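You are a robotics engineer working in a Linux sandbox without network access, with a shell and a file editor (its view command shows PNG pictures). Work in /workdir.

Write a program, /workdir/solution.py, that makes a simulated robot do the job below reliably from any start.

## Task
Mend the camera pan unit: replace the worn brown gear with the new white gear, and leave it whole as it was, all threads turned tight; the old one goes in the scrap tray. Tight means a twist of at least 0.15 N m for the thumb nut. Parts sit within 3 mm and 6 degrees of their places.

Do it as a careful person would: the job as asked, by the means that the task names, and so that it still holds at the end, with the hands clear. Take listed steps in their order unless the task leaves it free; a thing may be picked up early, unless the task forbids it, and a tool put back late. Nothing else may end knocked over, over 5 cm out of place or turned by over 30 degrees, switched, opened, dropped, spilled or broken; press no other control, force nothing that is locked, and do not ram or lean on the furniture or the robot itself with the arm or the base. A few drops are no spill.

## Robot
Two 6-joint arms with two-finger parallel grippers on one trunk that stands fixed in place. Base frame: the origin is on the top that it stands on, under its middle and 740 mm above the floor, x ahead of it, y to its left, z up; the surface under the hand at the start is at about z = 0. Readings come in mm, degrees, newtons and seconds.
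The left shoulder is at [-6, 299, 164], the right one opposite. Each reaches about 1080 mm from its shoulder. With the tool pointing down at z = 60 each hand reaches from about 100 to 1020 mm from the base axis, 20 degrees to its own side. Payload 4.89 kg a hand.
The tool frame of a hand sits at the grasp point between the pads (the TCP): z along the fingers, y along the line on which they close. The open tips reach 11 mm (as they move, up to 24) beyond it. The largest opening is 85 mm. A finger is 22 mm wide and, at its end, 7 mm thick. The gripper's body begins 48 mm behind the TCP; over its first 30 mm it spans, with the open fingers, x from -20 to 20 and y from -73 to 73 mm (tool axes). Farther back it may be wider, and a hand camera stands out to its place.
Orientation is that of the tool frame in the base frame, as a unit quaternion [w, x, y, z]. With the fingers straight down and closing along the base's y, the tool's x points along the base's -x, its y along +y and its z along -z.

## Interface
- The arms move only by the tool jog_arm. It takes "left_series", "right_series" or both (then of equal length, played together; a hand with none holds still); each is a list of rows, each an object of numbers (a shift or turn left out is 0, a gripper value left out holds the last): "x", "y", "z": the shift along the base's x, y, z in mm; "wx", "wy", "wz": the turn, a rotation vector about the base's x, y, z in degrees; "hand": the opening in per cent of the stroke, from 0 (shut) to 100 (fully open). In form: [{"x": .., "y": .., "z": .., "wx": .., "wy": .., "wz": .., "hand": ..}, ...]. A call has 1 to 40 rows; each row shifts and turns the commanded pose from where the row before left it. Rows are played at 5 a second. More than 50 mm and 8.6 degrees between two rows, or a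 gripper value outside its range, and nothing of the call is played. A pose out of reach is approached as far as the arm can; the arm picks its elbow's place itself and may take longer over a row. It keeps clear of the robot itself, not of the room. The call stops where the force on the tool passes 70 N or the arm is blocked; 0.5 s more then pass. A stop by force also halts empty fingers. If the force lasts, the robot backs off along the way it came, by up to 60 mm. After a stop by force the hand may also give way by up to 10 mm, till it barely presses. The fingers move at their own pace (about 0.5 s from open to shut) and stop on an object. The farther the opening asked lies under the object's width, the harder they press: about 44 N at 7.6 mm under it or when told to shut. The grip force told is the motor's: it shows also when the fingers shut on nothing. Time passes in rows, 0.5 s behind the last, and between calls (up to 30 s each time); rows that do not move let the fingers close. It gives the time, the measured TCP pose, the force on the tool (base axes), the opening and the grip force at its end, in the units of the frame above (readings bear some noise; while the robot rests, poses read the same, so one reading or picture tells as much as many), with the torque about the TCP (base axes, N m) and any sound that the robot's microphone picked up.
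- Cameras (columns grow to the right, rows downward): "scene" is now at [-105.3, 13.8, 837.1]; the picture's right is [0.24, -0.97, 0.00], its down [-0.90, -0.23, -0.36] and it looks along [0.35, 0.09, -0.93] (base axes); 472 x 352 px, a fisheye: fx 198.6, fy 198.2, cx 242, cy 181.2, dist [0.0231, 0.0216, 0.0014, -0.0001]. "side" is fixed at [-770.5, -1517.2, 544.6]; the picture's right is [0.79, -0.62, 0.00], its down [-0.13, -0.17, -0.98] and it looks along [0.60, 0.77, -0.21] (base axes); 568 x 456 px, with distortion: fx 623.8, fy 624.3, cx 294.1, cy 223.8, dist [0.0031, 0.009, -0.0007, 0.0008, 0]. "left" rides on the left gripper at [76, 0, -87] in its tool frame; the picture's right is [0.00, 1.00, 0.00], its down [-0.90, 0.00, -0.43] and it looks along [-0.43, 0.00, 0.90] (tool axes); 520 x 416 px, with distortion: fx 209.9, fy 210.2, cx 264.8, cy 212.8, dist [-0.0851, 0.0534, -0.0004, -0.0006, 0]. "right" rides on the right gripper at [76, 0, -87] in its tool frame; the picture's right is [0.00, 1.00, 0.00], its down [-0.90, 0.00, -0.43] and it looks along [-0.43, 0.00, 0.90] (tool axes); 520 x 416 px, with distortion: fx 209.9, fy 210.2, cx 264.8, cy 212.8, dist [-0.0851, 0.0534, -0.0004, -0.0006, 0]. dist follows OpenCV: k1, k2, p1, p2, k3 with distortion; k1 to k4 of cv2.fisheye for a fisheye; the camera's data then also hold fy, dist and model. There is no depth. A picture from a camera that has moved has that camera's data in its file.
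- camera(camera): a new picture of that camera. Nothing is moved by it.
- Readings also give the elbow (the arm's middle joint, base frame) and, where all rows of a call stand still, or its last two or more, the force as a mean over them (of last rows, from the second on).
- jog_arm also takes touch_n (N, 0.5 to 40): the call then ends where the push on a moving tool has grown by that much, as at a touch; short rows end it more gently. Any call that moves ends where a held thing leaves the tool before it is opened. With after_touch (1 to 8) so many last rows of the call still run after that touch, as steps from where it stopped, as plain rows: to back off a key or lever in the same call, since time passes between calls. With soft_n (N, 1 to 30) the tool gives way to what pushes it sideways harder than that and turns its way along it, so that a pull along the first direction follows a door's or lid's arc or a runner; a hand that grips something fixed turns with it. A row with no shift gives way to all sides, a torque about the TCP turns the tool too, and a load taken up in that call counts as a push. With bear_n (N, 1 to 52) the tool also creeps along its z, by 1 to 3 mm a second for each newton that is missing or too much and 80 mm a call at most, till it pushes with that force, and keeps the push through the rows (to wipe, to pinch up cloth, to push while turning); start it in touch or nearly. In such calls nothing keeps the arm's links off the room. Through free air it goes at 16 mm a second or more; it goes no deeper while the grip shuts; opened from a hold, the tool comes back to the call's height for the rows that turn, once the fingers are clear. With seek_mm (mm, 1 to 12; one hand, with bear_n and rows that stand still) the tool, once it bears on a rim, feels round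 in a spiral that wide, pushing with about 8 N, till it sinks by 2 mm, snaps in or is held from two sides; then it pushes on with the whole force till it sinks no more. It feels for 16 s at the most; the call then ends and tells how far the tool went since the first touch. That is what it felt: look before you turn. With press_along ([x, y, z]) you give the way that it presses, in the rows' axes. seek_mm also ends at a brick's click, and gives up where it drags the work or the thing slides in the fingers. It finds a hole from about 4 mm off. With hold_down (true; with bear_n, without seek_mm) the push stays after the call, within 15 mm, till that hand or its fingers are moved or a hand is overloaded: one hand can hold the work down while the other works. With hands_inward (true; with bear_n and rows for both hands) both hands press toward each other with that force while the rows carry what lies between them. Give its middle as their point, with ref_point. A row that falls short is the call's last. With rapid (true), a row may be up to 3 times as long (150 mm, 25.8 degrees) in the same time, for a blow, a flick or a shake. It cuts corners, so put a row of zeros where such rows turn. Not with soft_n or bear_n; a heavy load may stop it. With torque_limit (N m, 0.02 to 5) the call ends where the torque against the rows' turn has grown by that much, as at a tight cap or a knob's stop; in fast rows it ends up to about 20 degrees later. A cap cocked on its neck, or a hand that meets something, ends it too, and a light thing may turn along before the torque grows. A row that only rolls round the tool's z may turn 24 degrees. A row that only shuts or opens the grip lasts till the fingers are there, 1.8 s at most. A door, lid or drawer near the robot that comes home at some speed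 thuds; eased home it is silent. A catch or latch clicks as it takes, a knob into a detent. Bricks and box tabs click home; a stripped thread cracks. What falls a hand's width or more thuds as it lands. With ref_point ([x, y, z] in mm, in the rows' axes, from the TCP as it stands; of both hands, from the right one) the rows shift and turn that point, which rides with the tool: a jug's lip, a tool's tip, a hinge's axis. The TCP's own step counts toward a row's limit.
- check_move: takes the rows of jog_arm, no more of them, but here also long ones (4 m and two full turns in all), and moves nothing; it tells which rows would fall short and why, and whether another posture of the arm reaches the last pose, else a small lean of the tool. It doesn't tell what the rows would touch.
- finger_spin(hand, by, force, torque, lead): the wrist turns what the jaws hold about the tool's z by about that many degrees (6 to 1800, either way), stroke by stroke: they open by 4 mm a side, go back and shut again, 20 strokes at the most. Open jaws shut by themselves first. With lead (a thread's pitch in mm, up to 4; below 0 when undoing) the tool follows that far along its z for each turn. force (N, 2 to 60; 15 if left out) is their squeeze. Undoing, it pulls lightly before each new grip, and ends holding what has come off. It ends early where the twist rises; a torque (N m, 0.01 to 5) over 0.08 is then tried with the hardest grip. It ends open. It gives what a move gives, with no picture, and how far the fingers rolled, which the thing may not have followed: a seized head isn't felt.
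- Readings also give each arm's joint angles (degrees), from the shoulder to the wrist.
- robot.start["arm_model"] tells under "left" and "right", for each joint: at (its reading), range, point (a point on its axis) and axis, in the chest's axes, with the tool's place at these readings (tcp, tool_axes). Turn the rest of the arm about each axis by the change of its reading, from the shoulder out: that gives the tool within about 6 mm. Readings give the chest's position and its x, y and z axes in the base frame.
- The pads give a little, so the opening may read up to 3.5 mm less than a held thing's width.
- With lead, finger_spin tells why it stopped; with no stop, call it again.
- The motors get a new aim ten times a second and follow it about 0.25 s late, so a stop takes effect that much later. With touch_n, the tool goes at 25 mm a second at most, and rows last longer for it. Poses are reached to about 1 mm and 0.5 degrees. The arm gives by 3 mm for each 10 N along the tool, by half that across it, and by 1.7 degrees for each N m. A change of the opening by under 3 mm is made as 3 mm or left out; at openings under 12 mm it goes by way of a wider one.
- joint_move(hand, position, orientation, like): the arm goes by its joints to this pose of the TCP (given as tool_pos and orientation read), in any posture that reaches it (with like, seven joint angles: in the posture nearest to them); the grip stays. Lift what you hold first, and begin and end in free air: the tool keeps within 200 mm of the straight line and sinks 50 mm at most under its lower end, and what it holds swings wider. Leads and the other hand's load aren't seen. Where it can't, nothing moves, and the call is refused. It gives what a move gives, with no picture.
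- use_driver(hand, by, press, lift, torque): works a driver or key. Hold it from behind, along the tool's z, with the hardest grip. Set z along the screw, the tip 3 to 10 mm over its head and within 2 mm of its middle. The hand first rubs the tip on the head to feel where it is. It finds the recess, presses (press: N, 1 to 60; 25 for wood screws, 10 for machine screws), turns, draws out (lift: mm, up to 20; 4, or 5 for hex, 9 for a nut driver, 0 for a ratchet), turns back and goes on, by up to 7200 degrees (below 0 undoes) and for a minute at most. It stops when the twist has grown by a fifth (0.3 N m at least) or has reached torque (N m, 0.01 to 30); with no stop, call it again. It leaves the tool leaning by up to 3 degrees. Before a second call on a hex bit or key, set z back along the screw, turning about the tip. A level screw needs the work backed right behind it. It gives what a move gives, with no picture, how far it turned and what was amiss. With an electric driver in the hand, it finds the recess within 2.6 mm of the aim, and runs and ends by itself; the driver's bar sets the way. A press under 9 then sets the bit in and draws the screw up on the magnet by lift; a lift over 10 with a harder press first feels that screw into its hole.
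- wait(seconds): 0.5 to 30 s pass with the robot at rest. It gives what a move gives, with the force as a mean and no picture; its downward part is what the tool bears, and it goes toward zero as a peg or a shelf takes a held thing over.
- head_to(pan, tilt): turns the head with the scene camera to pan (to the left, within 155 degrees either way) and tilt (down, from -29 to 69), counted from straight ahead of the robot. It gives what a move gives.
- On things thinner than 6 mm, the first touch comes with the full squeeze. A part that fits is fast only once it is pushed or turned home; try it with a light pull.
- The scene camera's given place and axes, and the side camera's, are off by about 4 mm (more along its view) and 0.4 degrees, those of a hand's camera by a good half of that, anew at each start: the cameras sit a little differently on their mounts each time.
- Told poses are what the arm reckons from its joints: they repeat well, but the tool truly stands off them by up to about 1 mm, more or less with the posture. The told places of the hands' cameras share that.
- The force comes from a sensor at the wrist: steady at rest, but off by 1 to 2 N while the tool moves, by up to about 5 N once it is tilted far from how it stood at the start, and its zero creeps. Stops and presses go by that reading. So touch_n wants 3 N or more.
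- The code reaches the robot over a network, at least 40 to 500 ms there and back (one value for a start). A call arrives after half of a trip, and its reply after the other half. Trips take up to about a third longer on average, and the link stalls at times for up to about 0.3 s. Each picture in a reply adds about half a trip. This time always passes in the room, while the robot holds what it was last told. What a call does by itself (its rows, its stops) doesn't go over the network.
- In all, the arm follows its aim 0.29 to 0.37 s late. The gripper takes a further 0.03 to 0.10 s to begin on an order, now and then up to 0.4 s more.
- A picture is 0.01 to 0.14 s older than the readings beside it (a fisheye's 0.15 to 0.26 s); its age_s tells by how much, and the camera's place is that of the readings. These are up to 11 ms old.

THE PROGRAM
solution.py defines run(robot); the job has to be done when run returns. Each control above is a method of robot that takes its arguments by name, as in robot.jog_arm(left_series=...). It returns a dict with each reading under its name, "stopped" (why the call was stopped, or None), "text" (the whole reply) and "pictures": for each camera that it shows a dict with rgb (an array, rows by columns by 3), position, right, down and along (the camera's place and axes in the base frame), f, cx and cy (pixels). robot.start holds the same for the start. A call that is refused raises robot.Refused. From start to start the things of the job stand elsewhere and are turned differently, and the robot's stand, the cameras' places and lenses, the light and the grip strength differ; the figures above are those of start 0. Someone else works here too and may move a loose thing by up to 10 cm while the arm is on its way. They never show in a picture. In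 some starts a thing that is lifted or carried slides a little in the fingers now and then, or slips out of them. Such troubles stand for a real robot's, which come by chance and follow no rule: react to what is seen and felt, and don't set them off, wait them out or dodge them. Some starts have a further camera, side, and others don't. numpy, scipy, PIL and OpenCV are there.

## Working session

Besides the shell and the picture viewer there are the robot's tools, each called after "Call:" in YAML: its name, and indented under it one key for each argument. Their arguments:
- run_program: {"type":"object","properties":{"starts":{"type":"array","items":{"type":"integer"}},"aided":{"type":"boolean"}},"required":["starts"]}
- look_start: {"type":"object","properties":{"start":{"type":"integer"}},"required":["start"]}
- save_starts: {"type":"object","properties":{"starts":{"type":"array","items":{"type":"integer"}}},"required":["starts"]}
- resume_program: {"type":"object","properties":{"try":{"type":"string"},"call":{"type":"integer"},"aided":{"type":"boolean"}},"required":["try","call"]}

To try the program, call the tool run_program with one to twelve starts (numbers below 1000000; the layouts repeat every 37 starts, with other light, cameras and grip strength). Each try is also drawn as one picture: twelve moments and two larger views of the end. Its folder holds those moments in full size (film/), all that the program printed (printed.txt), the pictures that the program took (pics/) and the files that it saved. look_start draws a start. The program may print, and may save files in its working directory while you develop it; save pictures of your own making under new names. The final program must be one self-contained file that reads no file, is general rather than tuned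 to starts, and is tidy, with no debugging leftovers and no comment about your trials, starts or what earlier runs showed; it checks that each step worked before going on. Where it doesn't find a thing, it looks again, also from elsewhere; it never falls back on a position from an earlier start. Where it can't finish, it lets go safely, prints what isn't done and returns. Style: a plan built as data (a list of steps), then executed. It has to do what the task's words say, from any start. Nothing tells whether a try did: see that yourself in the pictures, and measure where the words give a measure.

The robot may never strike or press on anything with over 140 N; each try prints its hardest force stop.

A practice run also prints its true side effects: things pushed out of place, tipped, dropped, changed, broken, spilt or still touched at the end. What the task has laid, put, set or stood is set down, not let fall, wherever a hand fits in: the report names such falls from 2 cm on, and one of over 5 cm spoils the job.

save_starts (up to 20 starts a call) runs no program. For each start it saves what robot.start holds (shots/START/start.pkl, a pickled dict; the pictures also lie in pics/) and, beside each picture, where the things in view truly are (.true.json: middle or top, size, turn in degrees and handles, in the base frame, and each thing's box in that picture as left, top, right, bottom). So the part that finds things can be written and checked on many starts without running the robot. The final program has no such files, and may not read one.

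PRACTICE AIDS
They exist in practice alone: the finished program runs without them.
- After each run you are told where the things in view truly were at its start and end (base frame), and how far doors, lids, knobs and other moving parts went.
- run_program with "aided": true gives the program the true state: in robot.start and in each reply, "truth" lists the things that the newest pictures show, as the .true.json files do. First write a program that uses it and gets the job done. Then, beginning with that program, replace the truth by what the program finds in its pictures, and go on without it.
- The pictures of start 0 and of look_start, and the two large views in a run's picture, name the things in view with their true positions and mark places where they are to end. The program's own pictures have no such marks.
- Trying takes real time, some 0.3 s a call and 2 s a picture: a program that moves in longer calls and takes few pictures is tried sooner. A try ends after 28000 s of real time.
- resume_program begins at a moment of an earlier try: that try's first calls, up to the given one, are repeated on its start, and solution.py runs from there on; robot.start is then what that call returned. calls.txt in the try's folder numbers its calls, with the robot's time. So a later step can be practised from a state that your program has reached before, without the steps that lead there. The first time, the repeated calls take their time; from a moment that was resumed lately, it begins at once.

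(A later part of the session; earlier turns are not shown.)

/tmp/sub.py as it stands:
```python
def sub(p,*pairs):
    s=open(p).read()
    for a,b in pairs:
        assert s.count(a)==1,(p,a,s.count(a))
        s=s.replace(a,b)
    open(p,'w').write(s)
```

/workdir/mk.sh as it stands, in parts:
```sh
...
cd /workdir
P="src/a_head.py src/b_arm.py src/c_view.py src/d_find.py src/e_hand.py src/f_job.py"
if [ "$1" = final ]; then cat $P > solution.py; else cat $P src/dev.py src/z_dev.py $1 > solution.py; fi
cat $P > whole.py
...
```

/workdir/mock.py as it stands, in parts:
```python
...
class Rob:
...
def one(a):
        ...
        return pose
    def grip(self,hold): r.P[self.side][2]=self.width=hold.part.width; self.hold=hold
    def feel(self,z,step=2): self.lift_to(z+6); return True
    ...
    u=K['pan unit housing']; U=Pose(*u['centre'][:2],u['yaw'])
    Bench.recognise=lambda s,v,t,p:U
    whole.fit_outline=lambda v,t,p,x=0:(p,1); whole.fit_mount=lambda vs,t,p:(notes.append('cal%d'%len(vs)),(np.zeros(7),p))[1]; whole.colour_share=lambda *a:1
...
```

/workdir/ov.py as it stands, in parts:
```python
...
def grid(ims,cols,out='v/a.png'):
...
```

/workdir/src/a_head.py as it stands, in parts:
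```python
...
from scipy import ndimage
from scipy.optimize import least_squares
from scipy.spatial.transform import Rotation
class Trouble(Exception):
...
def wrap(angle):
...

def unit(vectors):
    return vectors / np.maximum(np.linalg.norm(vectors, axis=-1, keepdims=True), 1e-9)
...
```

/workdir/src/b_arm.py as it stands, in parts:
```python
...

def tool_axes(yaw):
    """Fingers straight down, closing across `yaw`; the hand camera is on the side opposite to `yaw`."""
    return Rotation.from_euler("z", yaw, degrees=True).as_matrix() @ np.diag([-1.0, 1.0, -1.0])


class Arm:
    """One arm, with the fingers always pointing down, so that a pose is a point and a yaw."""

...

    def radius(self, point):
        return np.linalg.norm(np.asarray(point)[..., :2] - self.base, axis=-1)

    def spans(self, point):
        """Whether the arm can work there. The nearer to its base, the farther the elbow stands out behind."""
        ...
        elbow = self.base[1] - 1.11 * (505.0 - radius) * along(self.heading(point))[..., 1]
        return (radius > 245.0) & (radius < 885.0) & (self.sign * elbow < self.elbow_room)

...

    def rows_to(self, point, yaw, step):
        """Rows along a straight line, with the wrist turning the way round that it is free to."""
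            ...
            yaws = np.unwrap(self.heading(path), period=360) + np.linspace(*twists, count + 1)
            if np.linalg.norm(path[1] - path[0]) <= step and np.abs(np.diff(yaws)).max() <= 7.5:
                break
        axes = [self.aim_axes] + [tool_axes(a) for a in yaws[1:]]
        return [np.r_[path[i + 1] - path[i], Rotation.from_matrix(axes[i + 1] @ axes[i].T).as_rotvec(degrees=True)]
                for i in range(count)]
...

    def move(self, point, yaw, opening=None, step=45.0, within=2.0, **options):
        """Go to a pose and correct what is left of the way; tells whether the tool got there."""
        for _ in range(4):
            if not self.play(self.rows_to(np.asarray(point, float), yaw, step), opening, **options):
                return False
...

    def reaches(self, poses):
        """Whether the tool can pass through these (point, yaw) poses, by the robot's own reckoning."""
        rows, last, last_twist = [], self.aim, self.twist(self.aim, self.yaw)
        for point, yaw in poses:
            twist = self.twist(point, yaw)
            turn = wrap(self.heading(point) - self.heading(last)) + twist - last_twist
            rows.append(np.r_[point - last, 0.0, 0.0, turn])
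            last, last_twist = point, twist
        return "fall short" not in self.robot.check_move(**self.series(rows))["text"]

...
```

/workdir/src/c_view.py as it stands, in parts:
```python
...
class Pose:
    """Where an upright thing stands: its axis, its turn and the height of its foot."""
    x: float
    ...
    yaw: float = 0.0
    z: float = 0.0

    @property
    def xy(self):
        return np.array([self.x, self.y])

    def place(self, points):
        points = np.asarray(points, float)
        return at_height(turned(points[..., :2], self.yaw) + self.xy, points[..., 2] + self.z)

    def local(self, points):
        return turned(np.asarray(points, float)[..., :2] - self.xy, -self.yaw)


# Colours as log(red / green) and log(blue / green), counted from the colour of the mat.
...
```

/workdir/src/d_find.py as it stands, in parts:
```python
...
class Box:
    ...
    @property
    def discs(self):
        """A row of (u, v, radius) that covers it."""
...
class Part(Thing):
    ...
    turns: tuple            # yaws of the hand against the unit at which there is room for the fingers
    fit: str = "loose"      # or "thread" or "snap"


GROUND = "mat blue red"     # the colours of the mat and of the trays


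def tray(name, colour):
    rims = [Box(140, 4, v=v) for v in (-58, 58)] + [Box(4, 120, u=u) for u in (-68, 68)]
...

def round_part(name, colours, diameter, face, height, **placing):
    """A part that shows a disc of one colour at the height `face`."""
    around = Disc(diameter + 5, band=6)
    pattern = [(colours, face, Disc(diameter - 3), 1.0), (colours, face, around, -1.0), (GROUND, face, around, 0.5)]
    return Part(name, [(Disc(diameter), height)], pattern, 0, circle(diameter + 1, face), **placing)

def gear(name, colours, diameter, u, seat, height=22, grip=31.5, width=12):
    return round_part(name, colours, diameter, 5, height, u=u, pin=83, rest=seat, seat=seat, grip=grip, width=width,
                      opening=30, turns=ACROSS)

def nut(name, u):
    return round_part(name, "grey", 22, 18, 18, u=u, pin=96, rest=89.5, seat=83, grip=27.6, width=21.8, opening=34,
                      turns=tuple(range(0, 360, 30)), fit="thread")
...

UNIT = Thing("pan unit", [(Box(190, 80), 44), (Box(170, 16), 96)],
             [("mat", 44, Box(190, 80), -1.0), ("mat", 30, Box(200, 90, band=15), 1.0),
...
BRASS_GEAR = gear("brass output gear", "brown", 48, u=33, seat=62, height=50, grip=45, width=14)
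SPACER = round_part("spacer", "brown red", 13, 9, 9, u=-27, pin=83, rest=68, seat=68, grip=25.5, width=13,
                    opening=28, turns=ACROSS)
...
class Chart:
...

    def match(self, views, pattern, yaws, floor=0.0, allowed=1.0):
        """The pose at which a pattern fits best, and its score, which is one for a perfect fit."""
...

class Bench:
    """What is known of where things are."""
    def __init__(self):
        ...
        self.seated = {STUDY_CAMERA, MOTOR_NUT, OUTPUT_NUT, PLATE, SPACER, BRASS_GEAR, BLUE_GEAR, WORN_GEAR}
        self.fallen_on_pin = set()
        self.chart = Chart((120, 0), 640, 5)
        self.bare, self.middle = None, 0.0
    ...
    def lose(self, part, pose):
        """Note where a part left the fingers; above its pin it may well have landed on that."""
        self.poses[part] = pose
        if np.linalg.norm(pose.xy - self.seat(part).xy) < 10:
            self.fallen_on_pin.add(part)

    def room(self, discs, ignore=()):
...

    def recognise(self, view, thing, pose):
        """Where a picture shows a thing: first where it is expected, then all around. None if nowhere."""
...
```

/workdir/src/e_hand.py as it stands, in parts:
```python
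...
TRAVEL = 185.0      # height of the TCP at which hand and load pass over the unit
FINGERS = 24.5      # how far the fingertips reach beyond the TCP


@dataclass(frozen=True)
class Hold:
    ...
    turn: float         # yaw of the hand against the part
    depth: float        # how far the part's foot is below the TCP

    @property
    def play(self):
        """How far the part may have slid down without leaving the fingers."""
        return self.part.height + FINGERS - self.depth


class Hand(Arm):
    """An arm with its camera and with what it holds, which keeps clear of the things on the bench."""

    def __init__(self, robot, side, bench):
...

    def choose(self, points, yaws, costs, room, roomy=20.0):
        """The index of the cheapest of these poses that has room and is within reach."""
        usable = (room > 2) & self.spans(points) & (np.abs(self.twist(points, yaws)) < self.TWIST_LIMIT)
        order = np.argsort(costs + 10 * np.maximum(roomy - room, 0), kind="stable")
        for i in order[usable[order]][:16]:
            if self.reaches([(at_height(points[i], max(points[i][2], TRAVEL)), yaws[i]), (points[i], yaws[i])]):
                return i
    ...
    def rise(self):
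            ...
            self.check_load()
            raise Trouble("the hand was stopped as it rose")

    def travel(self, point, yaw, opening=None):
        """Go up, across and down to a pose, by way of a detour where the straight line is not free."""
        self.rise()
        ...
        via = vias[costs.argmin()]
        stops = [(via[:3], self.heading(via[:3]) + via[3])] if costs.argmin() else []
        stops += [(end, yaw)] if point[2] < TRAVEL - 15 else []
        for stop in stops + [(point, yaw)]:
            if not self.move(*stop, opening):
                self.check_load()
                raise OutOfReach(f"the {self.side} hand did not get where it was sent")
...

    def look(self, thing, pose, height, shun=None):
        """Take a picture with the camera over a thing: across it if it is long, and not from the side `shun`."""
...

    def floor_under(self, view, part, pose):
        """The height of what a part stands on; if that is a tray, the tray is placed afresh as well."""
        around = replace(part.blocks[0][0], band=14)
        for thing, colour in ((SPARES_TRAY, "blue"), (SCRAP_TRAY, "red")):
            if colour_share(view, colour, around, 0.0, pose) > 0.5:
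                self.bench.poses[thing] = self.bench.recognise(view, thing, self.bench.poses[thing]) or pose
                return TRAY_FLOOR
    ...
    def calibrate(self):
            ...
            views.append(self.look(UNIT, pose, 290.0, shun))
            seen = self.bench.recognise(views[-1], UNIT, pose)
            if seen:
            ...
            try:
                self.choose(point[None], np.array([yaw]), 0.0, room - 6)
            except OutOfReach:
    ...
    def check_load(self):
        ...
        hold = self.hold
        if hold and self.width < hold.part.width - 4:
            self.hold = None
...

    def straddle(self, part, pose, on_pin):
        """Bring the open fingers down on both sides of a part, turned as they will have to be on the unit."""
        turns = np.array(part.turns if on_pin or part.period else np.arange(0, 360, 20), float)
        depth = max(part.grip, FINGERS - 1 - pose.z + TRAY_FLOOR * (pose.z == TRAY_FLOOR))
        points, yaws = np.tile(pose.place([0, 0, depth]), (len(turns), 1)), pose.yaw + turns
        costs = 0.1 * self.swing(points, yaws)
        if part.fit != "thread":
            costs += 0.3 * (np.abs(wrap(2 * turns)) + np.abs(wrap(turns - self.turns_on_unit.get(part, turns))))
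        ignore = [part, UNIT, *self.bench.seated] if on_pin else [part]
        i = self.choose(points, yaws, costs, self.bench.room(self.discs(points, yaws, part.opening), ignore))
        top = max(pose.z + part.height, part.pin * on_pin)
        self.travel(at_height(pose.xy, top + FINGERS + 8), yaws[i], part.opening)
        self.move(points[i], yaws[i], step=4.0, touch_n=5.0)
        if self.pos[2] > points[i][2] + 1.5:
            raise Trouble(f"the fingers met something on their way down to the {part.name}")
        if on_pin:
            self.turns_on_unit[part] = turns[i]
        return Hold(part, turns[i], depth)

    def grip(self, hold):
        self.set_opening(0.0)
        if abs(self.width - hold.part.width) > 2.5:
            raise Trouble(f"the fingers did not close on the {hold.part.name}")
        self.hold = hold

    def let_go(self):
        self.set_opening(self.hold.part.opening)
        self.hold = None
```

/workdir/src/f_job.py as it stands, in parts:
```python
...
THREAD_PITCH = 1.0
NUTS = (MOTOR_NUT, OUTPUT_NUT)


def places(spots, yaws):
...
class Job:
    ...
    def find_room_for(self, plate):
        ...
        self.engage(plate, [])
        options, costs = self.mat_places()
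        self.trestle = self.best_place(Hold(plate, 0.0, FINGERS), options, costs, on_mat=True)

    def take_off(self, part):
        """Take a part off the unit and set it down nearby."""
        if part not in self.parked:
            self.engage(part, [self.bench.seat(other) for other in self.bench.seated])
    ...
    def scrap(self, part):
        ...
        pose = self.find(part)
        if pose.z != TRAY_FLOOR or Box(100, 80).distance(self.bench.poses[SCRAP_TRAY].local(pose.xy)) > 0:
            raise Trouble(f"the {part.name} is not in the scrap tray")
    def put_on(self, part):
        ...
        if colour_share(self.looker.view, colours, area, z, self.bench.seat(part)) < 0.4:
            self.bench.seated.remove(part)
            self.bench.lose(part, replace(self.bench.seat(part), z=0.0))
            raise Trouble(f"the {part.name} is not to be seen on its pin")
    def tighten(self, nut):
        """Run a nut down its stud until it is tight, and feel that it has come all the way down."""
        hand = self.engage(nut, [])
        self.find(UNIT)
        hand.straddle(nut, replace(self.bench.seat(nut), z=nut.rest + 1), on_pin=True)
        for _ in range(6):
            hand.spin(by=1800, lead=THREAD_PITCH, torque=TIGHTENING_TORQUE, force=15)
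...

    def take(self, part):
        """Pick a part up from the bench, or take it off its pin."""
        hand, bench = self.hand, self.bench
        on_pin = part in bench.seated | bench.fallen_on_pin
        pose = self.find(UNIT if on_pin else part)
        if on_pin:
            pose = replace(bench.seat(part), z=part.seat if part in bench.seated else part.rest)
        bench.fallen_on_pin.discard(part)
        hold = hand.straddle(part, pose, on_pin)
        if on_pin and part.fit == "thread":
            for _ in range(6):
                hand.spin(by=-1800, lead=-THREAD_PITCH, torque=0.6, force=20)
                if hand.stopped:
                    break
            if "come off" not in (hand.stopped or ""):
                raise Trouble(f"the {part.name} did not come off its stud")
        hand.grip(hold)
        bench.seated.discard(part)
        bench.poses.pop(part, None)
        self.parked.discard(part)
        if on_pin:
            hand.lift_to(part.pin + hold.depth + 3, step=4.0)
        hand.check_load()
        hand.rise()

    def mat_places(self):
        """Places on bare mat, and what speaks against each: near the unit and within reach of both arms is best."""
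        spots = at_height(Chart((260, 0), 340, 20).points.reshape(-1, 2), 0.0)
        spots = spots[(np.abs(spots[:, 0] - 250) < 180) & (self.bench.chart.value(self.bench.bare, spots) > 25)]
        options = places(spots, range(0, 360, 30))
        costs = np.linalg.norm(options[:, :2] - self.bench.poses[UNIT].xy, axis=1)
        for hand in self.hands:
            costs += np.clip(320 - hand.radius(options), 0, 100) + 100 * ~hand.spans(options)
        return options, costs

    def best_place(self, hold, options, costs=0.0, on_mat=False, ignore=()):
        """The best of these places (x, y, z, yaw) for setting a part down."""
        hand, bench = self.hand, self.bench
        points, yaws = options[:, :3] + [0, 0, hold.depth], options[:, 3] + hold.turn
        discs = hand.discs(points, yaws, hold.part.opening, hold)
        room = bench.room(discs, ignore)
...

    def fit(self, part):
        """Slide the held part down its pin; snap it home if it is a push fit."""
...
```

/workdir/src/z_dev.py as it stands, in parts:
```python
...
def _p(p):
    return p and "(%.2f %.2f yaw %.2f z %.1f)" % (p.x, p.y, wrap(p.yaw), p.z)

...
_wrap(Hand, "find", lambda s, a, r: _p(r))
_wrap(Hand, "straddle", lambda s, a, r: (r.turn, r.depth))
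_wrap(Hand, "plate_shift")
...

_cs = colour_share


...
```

```bash
cd /workdir && python3 - <<'E'
from sub import sub
sub('src/a_head.py',("from scipy.optimize import least_squares","from scipy.optimize import differential_evolution, least_squares"))
sub('src/b_arm.py',
('''def tool_axes(yaw):
    """Fingers straight down, closing across `yaw`; the hand camera is on the side opposite to `yaw`."""
    return Rotation.from_euler("z", yaw, degrees=True).as_matrix() @ np.diag([-1.0, 1.0, -1.0])
''','''def tool_axes(yaw, lean):
    """Fingers down, closing across `yaw`. The wrist leans towards `yaw`; the camera is on the other side."""
    return stance(yaw, lean) @ np.diag([-1.0, 1.0, -1.0])
'''),
('''"""One arm, with the fingers always pointing down, so that a pose is a point and a yaw."""''',
 '''"""One arm. Its fingers point down unless a lean is given, so that a pose is a point and a yaw."""'''),
('''    def radius(self, point):''','''    @property
    def lean(self):
        return np.degrees(np.arcsin(self.aim_axes[2, 0]))

    def radius(self, point):'''),
('''    def spans(self, point):''','''    def spans(self, point, margin=0.0):'''),
('''return (radius > 245.0) & (radius < 885.0) & (self.sign * elbow < self.elbow_room)''',
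 '''return (radius > 245.0 + margin) & (radius < 885.0 - margin) & (self.sign * elbow < self.elbow_room - margin)'''),
('def rows_to(self, point, yaw, step):','def rows_to(self, point, yaw, lean, step):'),
('''            if np.linalg.norm(path[1] - path[0]) <= step and np.abs(np.diff(yaws)).max() <= 7.5:
                break
        axes = [self.aim_axes] + [tool_axes(a) for a in yaws[1:]]
''','''            leans = np.linspace(self.lean, lean, count + 1)
            if np.linalg.norm(path[1] - path[0]) <= step and np.hypot(np.diff(yaws), np.diff(leans)).max() <= 7.5:
                break
        axes = [self.aim_axes, *map(tool_axes, yaws[1:], leans[1:])]
'''),
('def move(self, point, yaw, opening=None, step=45.0,','def move(self, point, yaw, opening=None, lean=0.0, step=45.0,'),
('self.rows_to(np.asarray(point, float), yaw, step)','self.rows_to(np.asarray(point, float), yaw, lean, step)'),
('''    def reaches(self, poses):
        """Whether the tool can pass through these (point, yaw) poses, by the robot's own reckoning."""
        rows, last, last_twist = [], self.aim, self.twist(self.aim, self.yaw)
        for point, yaw in poses:
            twist = self.twist(point, yaw)
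            turn = wrap(self.heading(point) - self.heading(last)) + twist - last_twist
            rows.append(np.r_[point - last, 0.0, 0.0, turn])
            last, last_twist = point, twist
        return''','''    def reaches(self, point, yaw, lean, height):
        """Whether the tool can come down to a pose from a height, by the robot's own reckoning."""
        above = at_height(point, max(point[2], height))
        turn = (wrap(self.heading(point) - self.heading(self.aim))
                + self.twist(point, yaw) - self.twist(self.aim, self.yaw))
        rows = [np.r_[above - self.aim, 0, 0, turn], np.r_[0, 0, 0, lean * along(yaw + 90), 0],
                np.r_[point - above, 0, 0, 0]]
        return'''),
)
sub('src/a_head.py',
('''def unit(vectors):''','''def stance(yaw, lean):
    """The axes of a thing that is turned to `yaw` and leans that way."""
    return Rotation.from_euler("yz", [lean, yaw], degrees=True).as_matrix()


def unit(vectors):'''))
sub('src/c_view.py',
('''    """Where an upright thing stands: its axis, its turn and the height of its foot."""''',
 '''    """Where the middle of a thing's foot is, how it is turned, and how far it is tilted towards `yaw`."""'''),
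('''    z: float = 0.0

    @property''','''    z: float = 0.0
    tilt: float = 0.0

    @property'''),
('''        points = np.asarray(points, float)
        return at_height(turned(points[..., :2], self.yaw) + self.xy, points[..., 2] + self.z)
''','''        return np.asarray(points, float) @ stance(self.yaw, self.tilt).T + [self.x, self.y, self.z]
'''))
sub('src/d_find.py',
('''    @property
    def dark(self):
        return self is UNIT
''','''    @property
    def footprint(self):
        return self.blocks[0][0]

    @property
    def colours(self):
        return self.pattern[0][0]

    @property
    def dark(self):
        return self is UNIT
'''),
('''    fit: str = "loose"      # or "thread" or "snap"
''','''    fit: str = "loose"      # or "thread" or "snap"

    @functools.cached_property
    def rims(self):
        """For a round part: points on the two rims of each of its cylinders."""
        return np.array([np.vstack([circle(area.diameter, z)[:, :3] for z in (0, top)]) for area, top in self.blocks])
'''),
('''def round_part(name, colours, diameter, face, height, **placing):
    """A part that shows a disc of one colour at the height `face`."""
''','''def round_part(name, colours, diameter, face, hub=(), **placing):
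    """A disc of one colour, as high as `face`, which may have a hub."""
'''),
('Part(name, [(Disc(diameter), height)], pattern','Part(name, [(Disc(diameter), face), *hub], pattern'),
('''    return round_part(name, colours, diameter, 5, height, u=u, pin=83, rest=seat, seat=seat, grip=grip, width=width,
                      opening=30, turns=ACROSS)''','''    return round_part(name, colours, diameter, 5, [(Disc(width), height)], u=u, pin=83, rest=seat, seat=seat,
                      grip=grip, width=width, opening=30, turns=ACROSS)'''),
('"grey", 22, 18, 18, u=u','"grey", 22, 18, u=u'),
('"brown red", 13, 9, 9, u=','"brown red", 13, 9, u='),
('''UNIT = Thing("pan unit", [(Box(190, 80), 44), (Box(170, 16), 96)],''',
 '''UNIT = Thing("pan unit", [(Box(190, 80), 44), *[(Disc(14, u), 96) for u in (-78, 78)],
                          *[(Disc(6, u), 83) for u in (-27, 2, 33)]],'''),
('''        self.fallen_on_pin = set()
''','''        self.strays, self.fallen_on_pin = set(), set()
'''),
('''        self.poses[part] = pose
        if np''','''        self.poses[part] = pose
        self.seated.discard(part)
        self.strays.add(part)
        if np'''),
('''class Bench:''','''def fit_body(views, part, near, allowed):
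    """The pose, upright or tumbled, in which a round part explains the patches of its colour; None if in none."""
    size, level = part.footprint.diameter, near.z + part.height / 2
    chart = Chart(near.xy, 30 + size, size / 36)
    patches = [chart.layer([view], part.colours, level) * allowed(chart.points) > 0.5 for view in views]

    def posed(x, y, bottom, tilt, yaw):
        points = Pose(0, 0, yaw, 0, tilt).place(part.rims).reshape(-1, 3)
        return Pose(*([x, y] - points.mean(0)[:2]), yaw, bottom - points[:, 2].min(), tilt)

    def shadows(pose):
        rims = pose.place(part.rims)
        for view in views:
            cells = (view.on_plane(view.rays(rims), level)[..., :2] - chart.points[0, 0]) / chart.pitch
            shadow = np.zeros(chart.points.shape[:2], np.uint8)
            for rim in np.int32(16 * cells[..., ::-1]):
                cv2.fillConvexPoly(shadow, cv2.convexHull(rim), 1, shift=4)
            yield shadow > 0

    def misses(p):
        return sum(np.count_nonzero(shadow) - 2 * np.count_nonzero(shadow & patch)
                   for shadow, patch in zip(shadows(posed(*p)), patches))

    box = [(near.x - 18, near.x + 18), (near.y - 18, near.y + 18), (near.z, near.z + (40 if near.z else 5))]
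    tilts = [(0, 45), (45, 90), (90, 180)][:len(part.blocks) + 1]
    fits = [differential_evolution(misses, [*box, tilt, (-200, 200)], maxiter=40, polish=False, seed=0) for tilt in tilts]
    pose = posed(*min(fits, key=lambda fit: fit.fun).x)
    inside, around = np.mean([[patch[shadow].mean(), patch[ndimage.binary_dilation(shadow, iterations=10) ^ shadow].mean()]
                              for shadow, patch in zip(shadows(pose), patches)], 0)
    return pose if inside > 0.7 and around < 0.4 else None


class Bench:'''),
)
s=open('src/d_find.py').read()
s=s[:s.index('    def recognise(self')]+'''    def vacant(self, points, thing, z=0.0):
        """Where a thing could lie at about this height, for all that is known of the others."""
        free = np.ones(points.shape[:-1], bool)
        for other in (self.poses.keys() | self.seated) - {thing, SPARES_TRAY, SCRAP_TRAY}:
            pose = self.place_of(other)
            if isinstance(thing, Part) and pose.z + other.blocks[0][1] > z and (not z or other.colours == thing.colours):
                free &= other.footprint.distance(pose.local(points)) > 0
        return free

    def recognise(self, view, thing, pose, radius, tried=()):
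        """Where a picture shows a thing standing, within a radius of a pose; None if nowhere."""
        reach = max(area.reach for _, _, area, _ in thing.pattern)
        turns = [0] if radius < 30 else np.arange(-90, 91, 4) if thing is UNIT else np.arange(0, thing.period, 5)
        chart = Chart(pose.xy, radius + reach, 1.0 if reach < 40 else 2.5)
        allowed = chart.within(radius, pose, tried) & self.vacant(chart.points, thing)
        seen, score = chart.match([view], thing.pattern, pose.yaw + np.array(turns), pose.z, allowed)
        return seen if score > (0.7 if radius < 30 else 0.6) else None

    def glimpse(self, view, part, pose, radius, tried=()):
        """Where a picture shows a patch that may be a round part, however it lies: on the ground or on the housing."""
        size, housing = part.footprint.diameter, self.poses[UNIT]
        chart = Chart(pose.xy, radius + size, size / 12)
        pattern = [(part.colours, 8, Disc(0.8 * size), 1.0), (part.colours, 8, Disc(1.5 * size + 4, band=6), -1.0)]
        floors = {0.0: ndimage.uniform_filter(chart.layer([view], GROUND, 0.0), 36) > 0.25,
                  UNIT.blocks[0][1]: UNIT.footprint.distance(housing.local(chart.points)) < 5}
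        seen, score = max((chart.match([view], pattern, [0.0], z, floor & chart.within(radius, pose, tried)
                                       & self.vacant(chart.points, part, z)) for z, floor in floors.items()),
                          key=lambda match: match[1])
        return seen if score > 0.4 else None
'''
s=s.replace('''    def match(self, views,''','''    def within(self, radius, pose, tried):
        """The points within a radius of a pose, less those close to poses that have been tried."""
        distances = np.array([np.linalg.norm(self.points - place.xy, axis=-1) for place in (pose, *tried)])
        return (distances[0] < radius) & (distances[1:] > 20).all(0)

    def match(self, views,''')
open('src/d_find.py','w').write(s)

sub('src/e_hand.py',
('''    depth: float        # how far the part's foot is below the TCP
''','''    depth: float        # how far the part's foot is below the TCP
    lean: float = 0.0   # for a tumbled part, which is held across its disc: the lean that sets it on its foot

    @property
    def width(self):
        return self.part.footprint.diameter if self.lean else self.part.width

    @property
    def opening(self):
        return self.width + 16 if self.lean else self.part.opening
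'''),
('self.width < hold.part.width - 4','self.width < hold.width - 4'),
('abs(self.width - hold.part.width) > 2.5','abs(self.width - hold.width) > 2.5'),
('self.set_opening(self.hold.part.opening)','self.set_opening(self.hold.opening)'),
('''        around = replace(part.blocks[0][0], band=14)''','''        around = replace(part.footprint, band=14)'''),
('self.bench.recognise(view, thing, self.bench.poses[thing]) or pose','self.bench.recognise(view, thing, self.bench.poses[thing], 170) or pose'),
('self.bench.recognise(views[-1], UNIT, pose)','self.bench.recognise(views[-1], UNIT, pose, 170)'),
('''            raise Trouble("the hand was stopped as it rose")
''','''            raise Trouble("the hand was stopped as it rose")
        if self.lean > 5:
            self.move(self.aim, self.yaw)
'''),
('''    def choose(self, points, yaws, costs, room, roomy=20.0):''','''    def choose(self, points, yaws, costs, room, roomy=20.0, lean=0.0):'''),
('usable = (room > 2) &','usable = (room > 0) &'),
('self.reaches([(at_height(points[i], max(points[i][2], TRAVEL)), yaws[i]), (points[i], yaws[i])])','self.reaches(points[i], yaws[i], lean, TRAVEL)'),
('0.0, room - 6)','0.0, room - 8)'),
)
s=open('src/e_hand.py').read()
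a=s.index('    def discs(self'); b=s.index('    def choose(')
s=s[:a]+'''    def discs(self, points, yaws, opening, hold=None, lean=0.0):
        """Hand, load and (the last two) wrist at these poses, as upright discs: x, y, radius, height of the bottom."""
        balls = [(0, 0, 72, 24), (0, 0, 122, 44), (0, 0, 185, 55), (-78, 0, 90, 30)]
        for side in (-1, 1):
            balls += [(x, side * (opening / 2 + 3.5), 6 - FINGERS, 6) for x in (-6, 6)]
            balls += [(0, side * (opening / 2 + 16), 24, 16), (0, side * 52, 52, 22)]
        if hold:
            balls += [(*turned([u, v], -hold.turn), r - hold.depth, r) for u, v, r in hold.part.footprint.discs]
        balls = np.array(balls + [(0, 0, 245, 50)], float)
        leaning = balls[:, :3] @ stance(0.0, lean).T
        centres = points[..., None, :] + at_height(turned(leaning[:, :2], np.asarray(yaws)[..., None]), leaning[:, 2])
        wrist = centres[..., -1, :]
        across = at_height(along(self.heading(wrist) + 90), 0.0)
        joint = wrist + 100 * unit(np.cross(wrist - points, across))
        centres = np.concatenate([centres, np.stack([joint, joint + self.sign * 127 * across], -2)], -2)
        radii = np.r_[balls[:, 3], 50, 55] + 0 * centres[..., 2]
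        return np.stack([centres[..., 0], centres[..., 1], radii, centres[..., 2] - radii], -1)

'''+s[b:]
a=s.index('    def look(self'); b=s.index('    def floor_under(')
s=s[:a]+'''    def look(self, thing, pose, height, shun=None, aside=0.0):
        """Take a picture with the camera over a thing: across it if it is long, and not from the side `shun`."""
        turns, offsets = (grid.ravel() for grid in np.meshgrid(np.arange(0.0, 360, 30), [76.0, 30.0, -20.0, 120.0]))
        yaws = pose.yaw + turns
        points = at_height(pose.xy + offsets[:, None] * along(yaws) + aside * along(yaws + 90), height)
        costs = 2 * np.abs(76 - offsets) + 300 * (offsets > 76) + 0.1 * self.swing(points, yaws)
        if thing in (UNIT, PLATE):
            costs += 300 * (turns % 180 != 90)
        if shun is not None:
            costs += 500 * (np.abs(wrap(yaws - shun)) < 100)
        i = self.choose(points, yaws, costs, self.bench.room(self.discs(points, yaws, self.width)) - 2, 10.0)
        self.travel(points[i], yaws[i])
        return self.picture()

    def find(self, thing):
        """Measure where a thing is; search for it if it is not where it was."""
        for guess in self.sightings(thing):
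            with contextlib.suppress(OutOfReach):
                pose = self.measure(thing, guess)
                if pose:
                    self.bench.poses[thing] = pose
                    self.bench.strays.discard(thing)
                    return pose
        raise OutOfReach(f"the {thing.name} is not to be found")

    def sightings(self, thing):
        """Where a thing may be: where it was, then wherever views from higher up and farther off suggest."""
        bench, last, tried = self.bench, self.bench.poses[thing], []
        yield last
        bench.strays.add(thing)
        spots = sorted(itertools.product((110, 310), range(-500, 501, 200)), key=lambda xy: np.hypot(*(xy - last.xy)))
        for spot in [last.xy, last.xy, *spots[:8]]:
            stand = Pose(*spot, last.yaw)
            with contextlib.suppress(OutOfReach):
                view = self.look(thing, stand, 280.0, shun=self.yaw)
                for _ in range(3):
                    seen = (bench.recognise if thing.period else bench.glimpse)(view, thing, stand, 280, tried)
                    if seen is None:
                        break
                    tried.append(seen)
                    yield seen

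    def measure(self, thing, guess):
        """Take a close look at a thing; None if it is not there. A stray round part may lie in any way."""
        bench = self.bench
        height = 135.0 if isinstance(thing, Part) and guess.z < 30 else TRAVEL - 10
        view = self.look(thing, guess, height)
        if thing in bench.strays and not thing.period:
            near = bench.glimpse(view, thing, guess, 40)
            if near is None:
                return None
            views = [view] + [self.look(thing, near, height, self.yaw, aside=80.0) for _ in range(2)]
            guess = fit_body(views, thing, near, lambda points: bench.vacant(points, thing, near.z))
            if guess is None or guess.tilt > 20:
                return guess
            guess = replace(guess, tilt=0.0)
            if near.z:
                return guess
            view = self.look(thing, guess, height)
        seen = bench.recognise(view, thing, guess, 20)
        if seen is None or thing.outline is None:
            return seen
        if isinstance(thing, Part) and guess.z < 15:
            seen = replace(seen, z=self.floor_under(view, thing, seen))
        measured, share = fit_outline(view, thing, seen)
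        return measured if share > 0.45 else None

'''+s[b:]
a=s.index('    def straddle('); b=s.index('    def grip(')
s=s[:a]+'''    def straddle(self, part, pose, on_pin):
        """Bring the open fingers down on both sides of a part, turned as they will have to be on the unit."""
        turns = np.array(part.turns if on_pin or part.period else np.arange(0, 360, 20), float)
        depth = max(part.grip, FINGERS - 1 - pose.z + TRAY_FLOOR * (pose.z == TRAY_FLOOR))
        point, top, lean = pose.place([0, 0, depth]), max(pose.z + part.height, part.pin * on_pin), 0.0
        if pose.tilt:
            heights = pose.place(part.rims)[..., 2]
            depth, top, lean = FINGERS + 1, heights.max(), min(pose.tilt, GREATEST_LEAN)
            point = at_height(pose.place([0, 0, part.blocks[0][1] / 2]), heights.min() + depth)
            turns = 180.0 + np.array([0, 12, -12] + [180] * (len(part.blocks) == 1 and pose.tilt > 70))
        points, yaws = np.tile(point, (len(turns), 1)), pose.yaw + turns
        costs = 0.1 * self.swing(points, yaws)
        if lean:
            costs += 3 * np.abs(wrap(2 * turns))
        elif part.fit != "thread":
            costs += 0.3 * (np.abs(wrap(2 * turns)) + np.abs(wrap(turns - self.turns_on_unit.get(part, turns))))
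        hold = Hold(part, 0.0, depth, lean)
        ignore = [part, UNIT, *self.bench.seated] if on_pin else [part]
        i = self.choose(points, yaws, costs, self.bench.room(self.discs(points, yaws, hold.opening), ignore))
        self.travel(at_height(point, top + FINGERS + 8), yaws[i], hold.opening)
        self.move(point, yaws[i], step=4.0, touch_n=5.0)
        if self.pos[2] > point[2] + (5.0 if lean or pose.z > 30 and not on_pin else 1.5):
            raise Trouble(f"the fingers met something on their way down to the {part.name}")
        if on_pin:
            self.turns_on_unit[part] = turns[i]
        return replace(hold, turn=turns[i])

'''+s[b:]
s=s.replace('''reach beyond the TCP
''','''reach beyond the TCP
GREATEST_LEAN = 68.0
''',1)
open('src/e_hand.py','w').write(s)

s=open('src/f_job.py').read()
a=s.index('    def take(self'); b=s.index('    def fit(self')
s=s[:a]+'''    def take(self, part):
        """Pick a part up from the bench, or take it off its pin. If it has tumbled, first stand it on its foot."""
        bench = self.bench
        if part in bench.seated | bench.fallen_on_pin:
            self.find(UNIT)
            bench.fallen_on_pin.discard(part)
            return self.pick(part, replace(bench.seat(part), z=part.seat if part in bench.seated else part.rest), True)
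        for _ in range(4):
            self.pick(part, self.find(part), False)
            if not self.hand.hold.lean:
                return
            self.set_down(self.best_place(self.hand.hold, *self.mat_places(), on_mat=True))
        raise Trouble(f"the {part.name} will not stand on its foot")

    def pick(self, part, pose, on_pin):
        hand, bench = self.hand, self.bench
        bench.strays.add(part)
        hold = hand.straddle(part, pose, on_pin)
        if on_pin and part.fit == "thread":
            for _ in range(6):
                hand.spin(by=-1800, lead=-THREAD_PITCH, torque=0.6, force=20)
                if hand.stopped:
                    break
            if "come off" not in (hand.stopped or ""):
                raise Trouble(f"the {part.name} did not come off its stud")
        hand.grip(hold)
        for group in (bench.seated, bench.strays, self.parked):
            group.discard(part)
        bench.poses.pop(part, None)
        if pose.z > 30:
            hand.lift_to(part.pin + hold.depth + 3, step=4.0)
        hand.check_load()
        hand.rise()

    def mat_places(self):
        """Places on bare mat, and what speaks against each: near the unit and within reach of both arms is best."""
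        spots = at_height(Chart((260, 0), 440, 20).points.reshape(-1, 2), 0.0)
        spots = spots[(np.abs(spots[:, 0] - 250) < 180) & (self.bench.chart.value(self.bench.bare, spots) > 25)]
        options = places(spots[self.hand.spans(spots, 15.0)], range(0, 360, 30))
        costs = np.linalg.norm(options[:, :2] - self.bench.poses[UNIT].xy, axis=1)
        for hand in self.hands:
            costs += np.clip(320 - hand.radius(options), 0, 100) + 100 * ~hand.spans(options)
        return options, costs

    def room_at(self, hold, options, on_mat=False, ignore=()):
        """Poses of the hand that set a part down at these places (x, y, z, yaw), and the room that they have."""
        hand, bench = self.hand, self.bench
        points, yaws = options[:, :3] + [0, 0, hold.depth], options[:, 3] + hold.turn
        discs = hand.discs(points, yaws, hold.opening, hold, hold.lean)
        room = np.minimum(bench.room(discs, ignore), discs[:, -1, 3] - 70) - 5
        if on_mat:
            clear = np.where(discs[..., 2] < 40, 20.0, 90.0)
            gaps = np.maximum(bench.chart.value(bench.bare, discs) - discs[..., 2], discs[..., 3] - clear)
            room = np.minimum(room, gaps.min(-1))
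        return points, yaws, room

    def best_place(self, hold, options, costs=0.0, **surroundings):
        points, yaws, room = self.room_at(hold, options, **surroundings)
        costs = costs + 0.2 * self.hand.swing(points, yaws)
        x, y, z, yaw = options[self.hand.choose(points, yaws, costs, room, 25.0, hold.lean)]
        return Pose(x, y, yaw, z)

    def park(self):
        """Set the held part down: nuts and plate as their trestle, anything else on a free spot of the mat."""
        hold, trestle = self.hand.hold, self.trestle
        feet = {nut: trestle.place([TRESTLE_SPAN * nut.u, 0, 0]) for nut in NUTS} if trestle else {}
        standing = [nut for nut in feet if nut in self.parked
                    and np.linalg.norm(self.bench.poses[nut].xy - feet[nut][:2]) < 6]
        place = None
        with contextlib.suppress(OutOfReach):
            if hold.part in feet and not hold.lean:
                place = self.best_place(hold, places([feet[hold.part]], range(0, 360, 30)))
            elif hold.part is PLATE and len(standing) == 2:
                top = trestle.place([0, 0, MOTOR_NUT.height])
                place = self.best_place(hold, places([top], [trestle.yaw, trestle.yaw + 180]), ignore=NUTS)
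        self.set_down(place or self.best_place(hold, *self.mat_places(), on_mat=True))

    def set_down(self, place):
        """Lower the held part until it, or the fingertips, touch the ground, and let go."""
        hand, bench, hold = self.hand, self.bench, self.hand.hold
        height = max(place.z + hold.depth, FINGERS - 2)
        hand.travel(at_height(place.xy, height + hold.play + 8), place.yaw + hold.turn, lean=hold.lean)
        touched = hand.feel_down(height - 14, step=3.0)
        hand.check_load()
        if not touched or hand.pos[2] > height + hold.play:
            bench.bare[np.linalg.norm(bench.chart.points - place.xy, axis=-1) < 50] = 0.0
            if hold.part in (PLATE, *NUTS):
                self.trestle = None
            raise Trouble(f"the {hold.part.name} did not meet the ground where it should")
        bench.poses[hold.part] = Pose(*hand.pos[:2], hand.yaw - hold.turn, place.z)
        (bench.strays if hold.lean else self.parked).add(hold.part)
        hand.let_go()
        hand.rise()

'''+s[b:]
open('src/f_job.py','w').write(s)
sub('src/f_job.py',
('''        options, costs = self.mat_places()
        self.trestle''','''        options, costs = self.mat_places()
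        for nut in NUTS:
            feet = options + np.pad(TRESTLE_SPAN * nut.u * along(options[:, 3]), ((0, 0), (0, 2)))
            room = np.max([self.room_at(Hold(nut, turn, nut.grip), feet)[2] for turn in (0, 90, 180, 270)], 0)
            costs += 1000 * ((room < 5) | ~self.hand.spans(feet, 15.0))
        self.trestle'''),
('''NUTS = (MOTOR_NUT, OUTPUT_NUT)
''','''NUTS = (MOTOR_NUT, OUTPUT_NUT)
TRESTLE_SPAN = 0.7      # how far apart the nuts stand under the waiting plate, as a share of how far the studs do
'''),
('''            self.bench.seated.remove(part)
''',''),
('if pose.z != TRAY_FLOOR or Box','if pose.tilt or pose.z != TRAY_FLOOR or Box'),
('''        hand = self.engage(nut, [])
        self.find(UNIT)
        hand.straddle(nut, replace(self.bench.seat(nut), z=nut.rest + 1), on_pin=True)
''','''        self.put_on(nut)
        hand, loose = self.hand, replace(self.bench.seat(nut), z=nut.rest + 1)
        hold = hand.straddle(nut, loose, on_pin=True)
        try:
            hand.grip(hold)
        except Trouble:
            self.bench.lose(nut, replace(loose, z=0.0))
            raise
        hand.let_go()
'''),
)
sub('src/e_hand.py',
('def travel(self, point, yaw, opening=None):','def travel(self, point, yaw, opening=None, lean=0.0):'),
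('''        stops = [(via[:3], self.heading(via[:3]) + via[3])] if costs.argmin() else []
        stops += [(end, yaw)] if point[2] < TRAVEL - 15 else []
        for stop in stops + [(point, yaw)]:
            if not self.move(*stop, opening):
''','''        stops = [(via[:3], self.heading(via[:3]) + via[3], opening)] if costs.argmin() else []
        stops += [(end, yaw, opening)] if point[2] < TRAVEL - 15 else []
        stops += [(end, yaw, opening, lean)] if lean else []
        for stop in stops + [(point, yaw, opening, lean)]:
            if not self.move(*stop):
'''))
sub('mock.py',("hold.part.width; self.hold","hold.width; self.hold"),("lambda s,v,t,p:U","lambda s,v,t,p,r:U"))
E
./mk.sh && python3 mock.py 0 1 29 8 | cut -c1-170
```

```text
1483 solution.py
 0 -rrrrrrrr  311s cal7 plate z18 d193 {'room': ((6.5), [184.0, -107.0, 173.0], 'take off the study camera')}
      scrap the worn brown gear: the worn brown gear is not in the scrap tray
      scrap the worn brown gear: the worn brown gear is not in the scrap tray
      scrap the worn brown gear: the worn brown gear is not in the scrap tray
      scrap the worn brown gear: the worn brown gear is not in the scrap tray
      scrap the worn brown gear: the worn brown gear is not in the scrap tray
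      scrap the worn brown gear: the worn brown gear is not in the scrap tray
      FAILED scrap the worn brown gear
 1 -rrrrrrrrrrrrrrrrrrr-  408s cal6 plate z18 d164 {'room': ((6.5), [240.0, 102.0, 173.0], 'take off the study camera')}
29 -lllllllllrlllllllll-  449s cal7 plate z18 d183 cal7 {'room': ((6.5), [241.0, -81.0, 173.0], 'take off the study camera')}
 8 -lllllllllrlllllllll-  459s cal7 plate z18 d186 cal7 {'room': ((6.5), [237.0, -195.0, 173.0], 'take off the study camera')}
```

```bash
cd /workdir && python3 - <<'E'
from sub import sub
sub('src/f_job.py',
('if pose.tilt or pose.z != TRAY_FLOOR or Box','if pose.tilt or pose.z < 1 or Box'),
('''            hand.check_load()
            self.park()
''','''            hand.check_load()
            self.bench.strays.add(hand.hold.part)
            self.park()
'''))
sub('src/e_hand.py',('TRAY_FLOOR * (pose.z == TRAY_FLOOR)','TRAY_FLOOR * (0 < pose.z < 10)'))
sub('src/z_dev.py',('''p and "(%.2f %.2f yaw %.2f z %.1f)" % (p.x, p.y, wrap(p.yaw), p.z)''','''p and "(%.2f %.2f yaw %.2f z %.1f%s)" % (p.x, p.y, wrap(p.yaw), p.z, " tilt %.0f" % p.tilt if p.tilt else "")'''),
('''_cs = colour_share
''','''_cs, _fb = colour_share, fit_body


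def fit_body(views, part, near, allowed):
    r = _fb(views, part, near, allowed)
    log("     body", part.name, "near", _p(near), "->", _p(r), r and r.place([0, 0, part.height / 2]).round(1).tolist(), "unit", _p(JOB[0].bench.poses[UNIT]))
    return r


JOB = []
_init = Job.__init__


def _i(self, robot):
    _init(self, robot); JOB.append(self)


Job.__init__ = _i
'''),
('(r.turn, r.depth)','(float(r.turn), float(r.depth), float(r.lean))'))
E
cat > src/x_drop.py <<'E'

# deliberate releases, to exercise the recovery
DROP = {"spacer": .5, "brass": .35, "blue": .45, "worn": .45, "new": .45, "thumb": .3, "study": 0, "bearing": 0}
ATTEMPTS = 9


class Dropper:
    def __init__(self, robot):
        self._r, self.start, self.Refused = robot, robot.start, robot.Refused
        self.rng = np.random.default_rng(int(robot.start["pictures"]["left"]["rgb"].sum()) % 100000)
        self.hold, self.count = None, None

    def __getattr__(self, name):
        return getattr(self._r, name)

    def jog_arm(self, **kw):
        hand = JOB[0].hand
        key = "left_series" if "left_series" in kw else "right_series"
        if hand and hand.hold is not self.hold:
            self.hold = hand.hold
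            self.count = None
            if self.hold and not self.hold.lean and self.rng.random() < DROP[self.hold.part.name.split()[0]]:
                self.count = self.rng.uniform(10, 330)
        if self.count is not None and len(kw) == 1:
            for k, row in enumerate(kw[key]):
                self.count -= np.linalg.norm([row["x"], row["y"], row["z"]])
                if self.count < 0:
                    self.count = None
                    rows = [dict(r) for r in kw[key][:k + 2]]
                    rows[k]["hand"] = (self.hold.width + 12) / .85
                    self._r.jog_arm(**{key: rows})
                    self._r.wait(seconds=2)
                    o = self._r.jog_arm(**{key: [dict(hand=0)]})
                    log("  DROP", self.hold.part.name, o[hand.side + "_tool_pos"], "row", {a: round(b) for a, b in row.items() if a in "xyz"})
                    for cam in ("scene", hand.side):
                        self._r.camera(camera=cam)
                        self._r.tell(self.hold.part.name.replace("new ", "").split(" at ")[0])
                    return dict(o, stopped="the held thing left the tool")
        return self._r.jog_arm(**kw)


def run(robot):
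    _run(Dropper(Logged(robot)))
E
./mk.sh src/x_drop.py; python3 mock.py 0 | cut -c1-150
```

```text
1544 solution.py
 0 -rrrrrrrrrrrrrrrrrrr-  427s cal7 plate z18 d193 {'room': ((6.5), [184.0, -107.0, 173.0], 'take off the study camera')}
```

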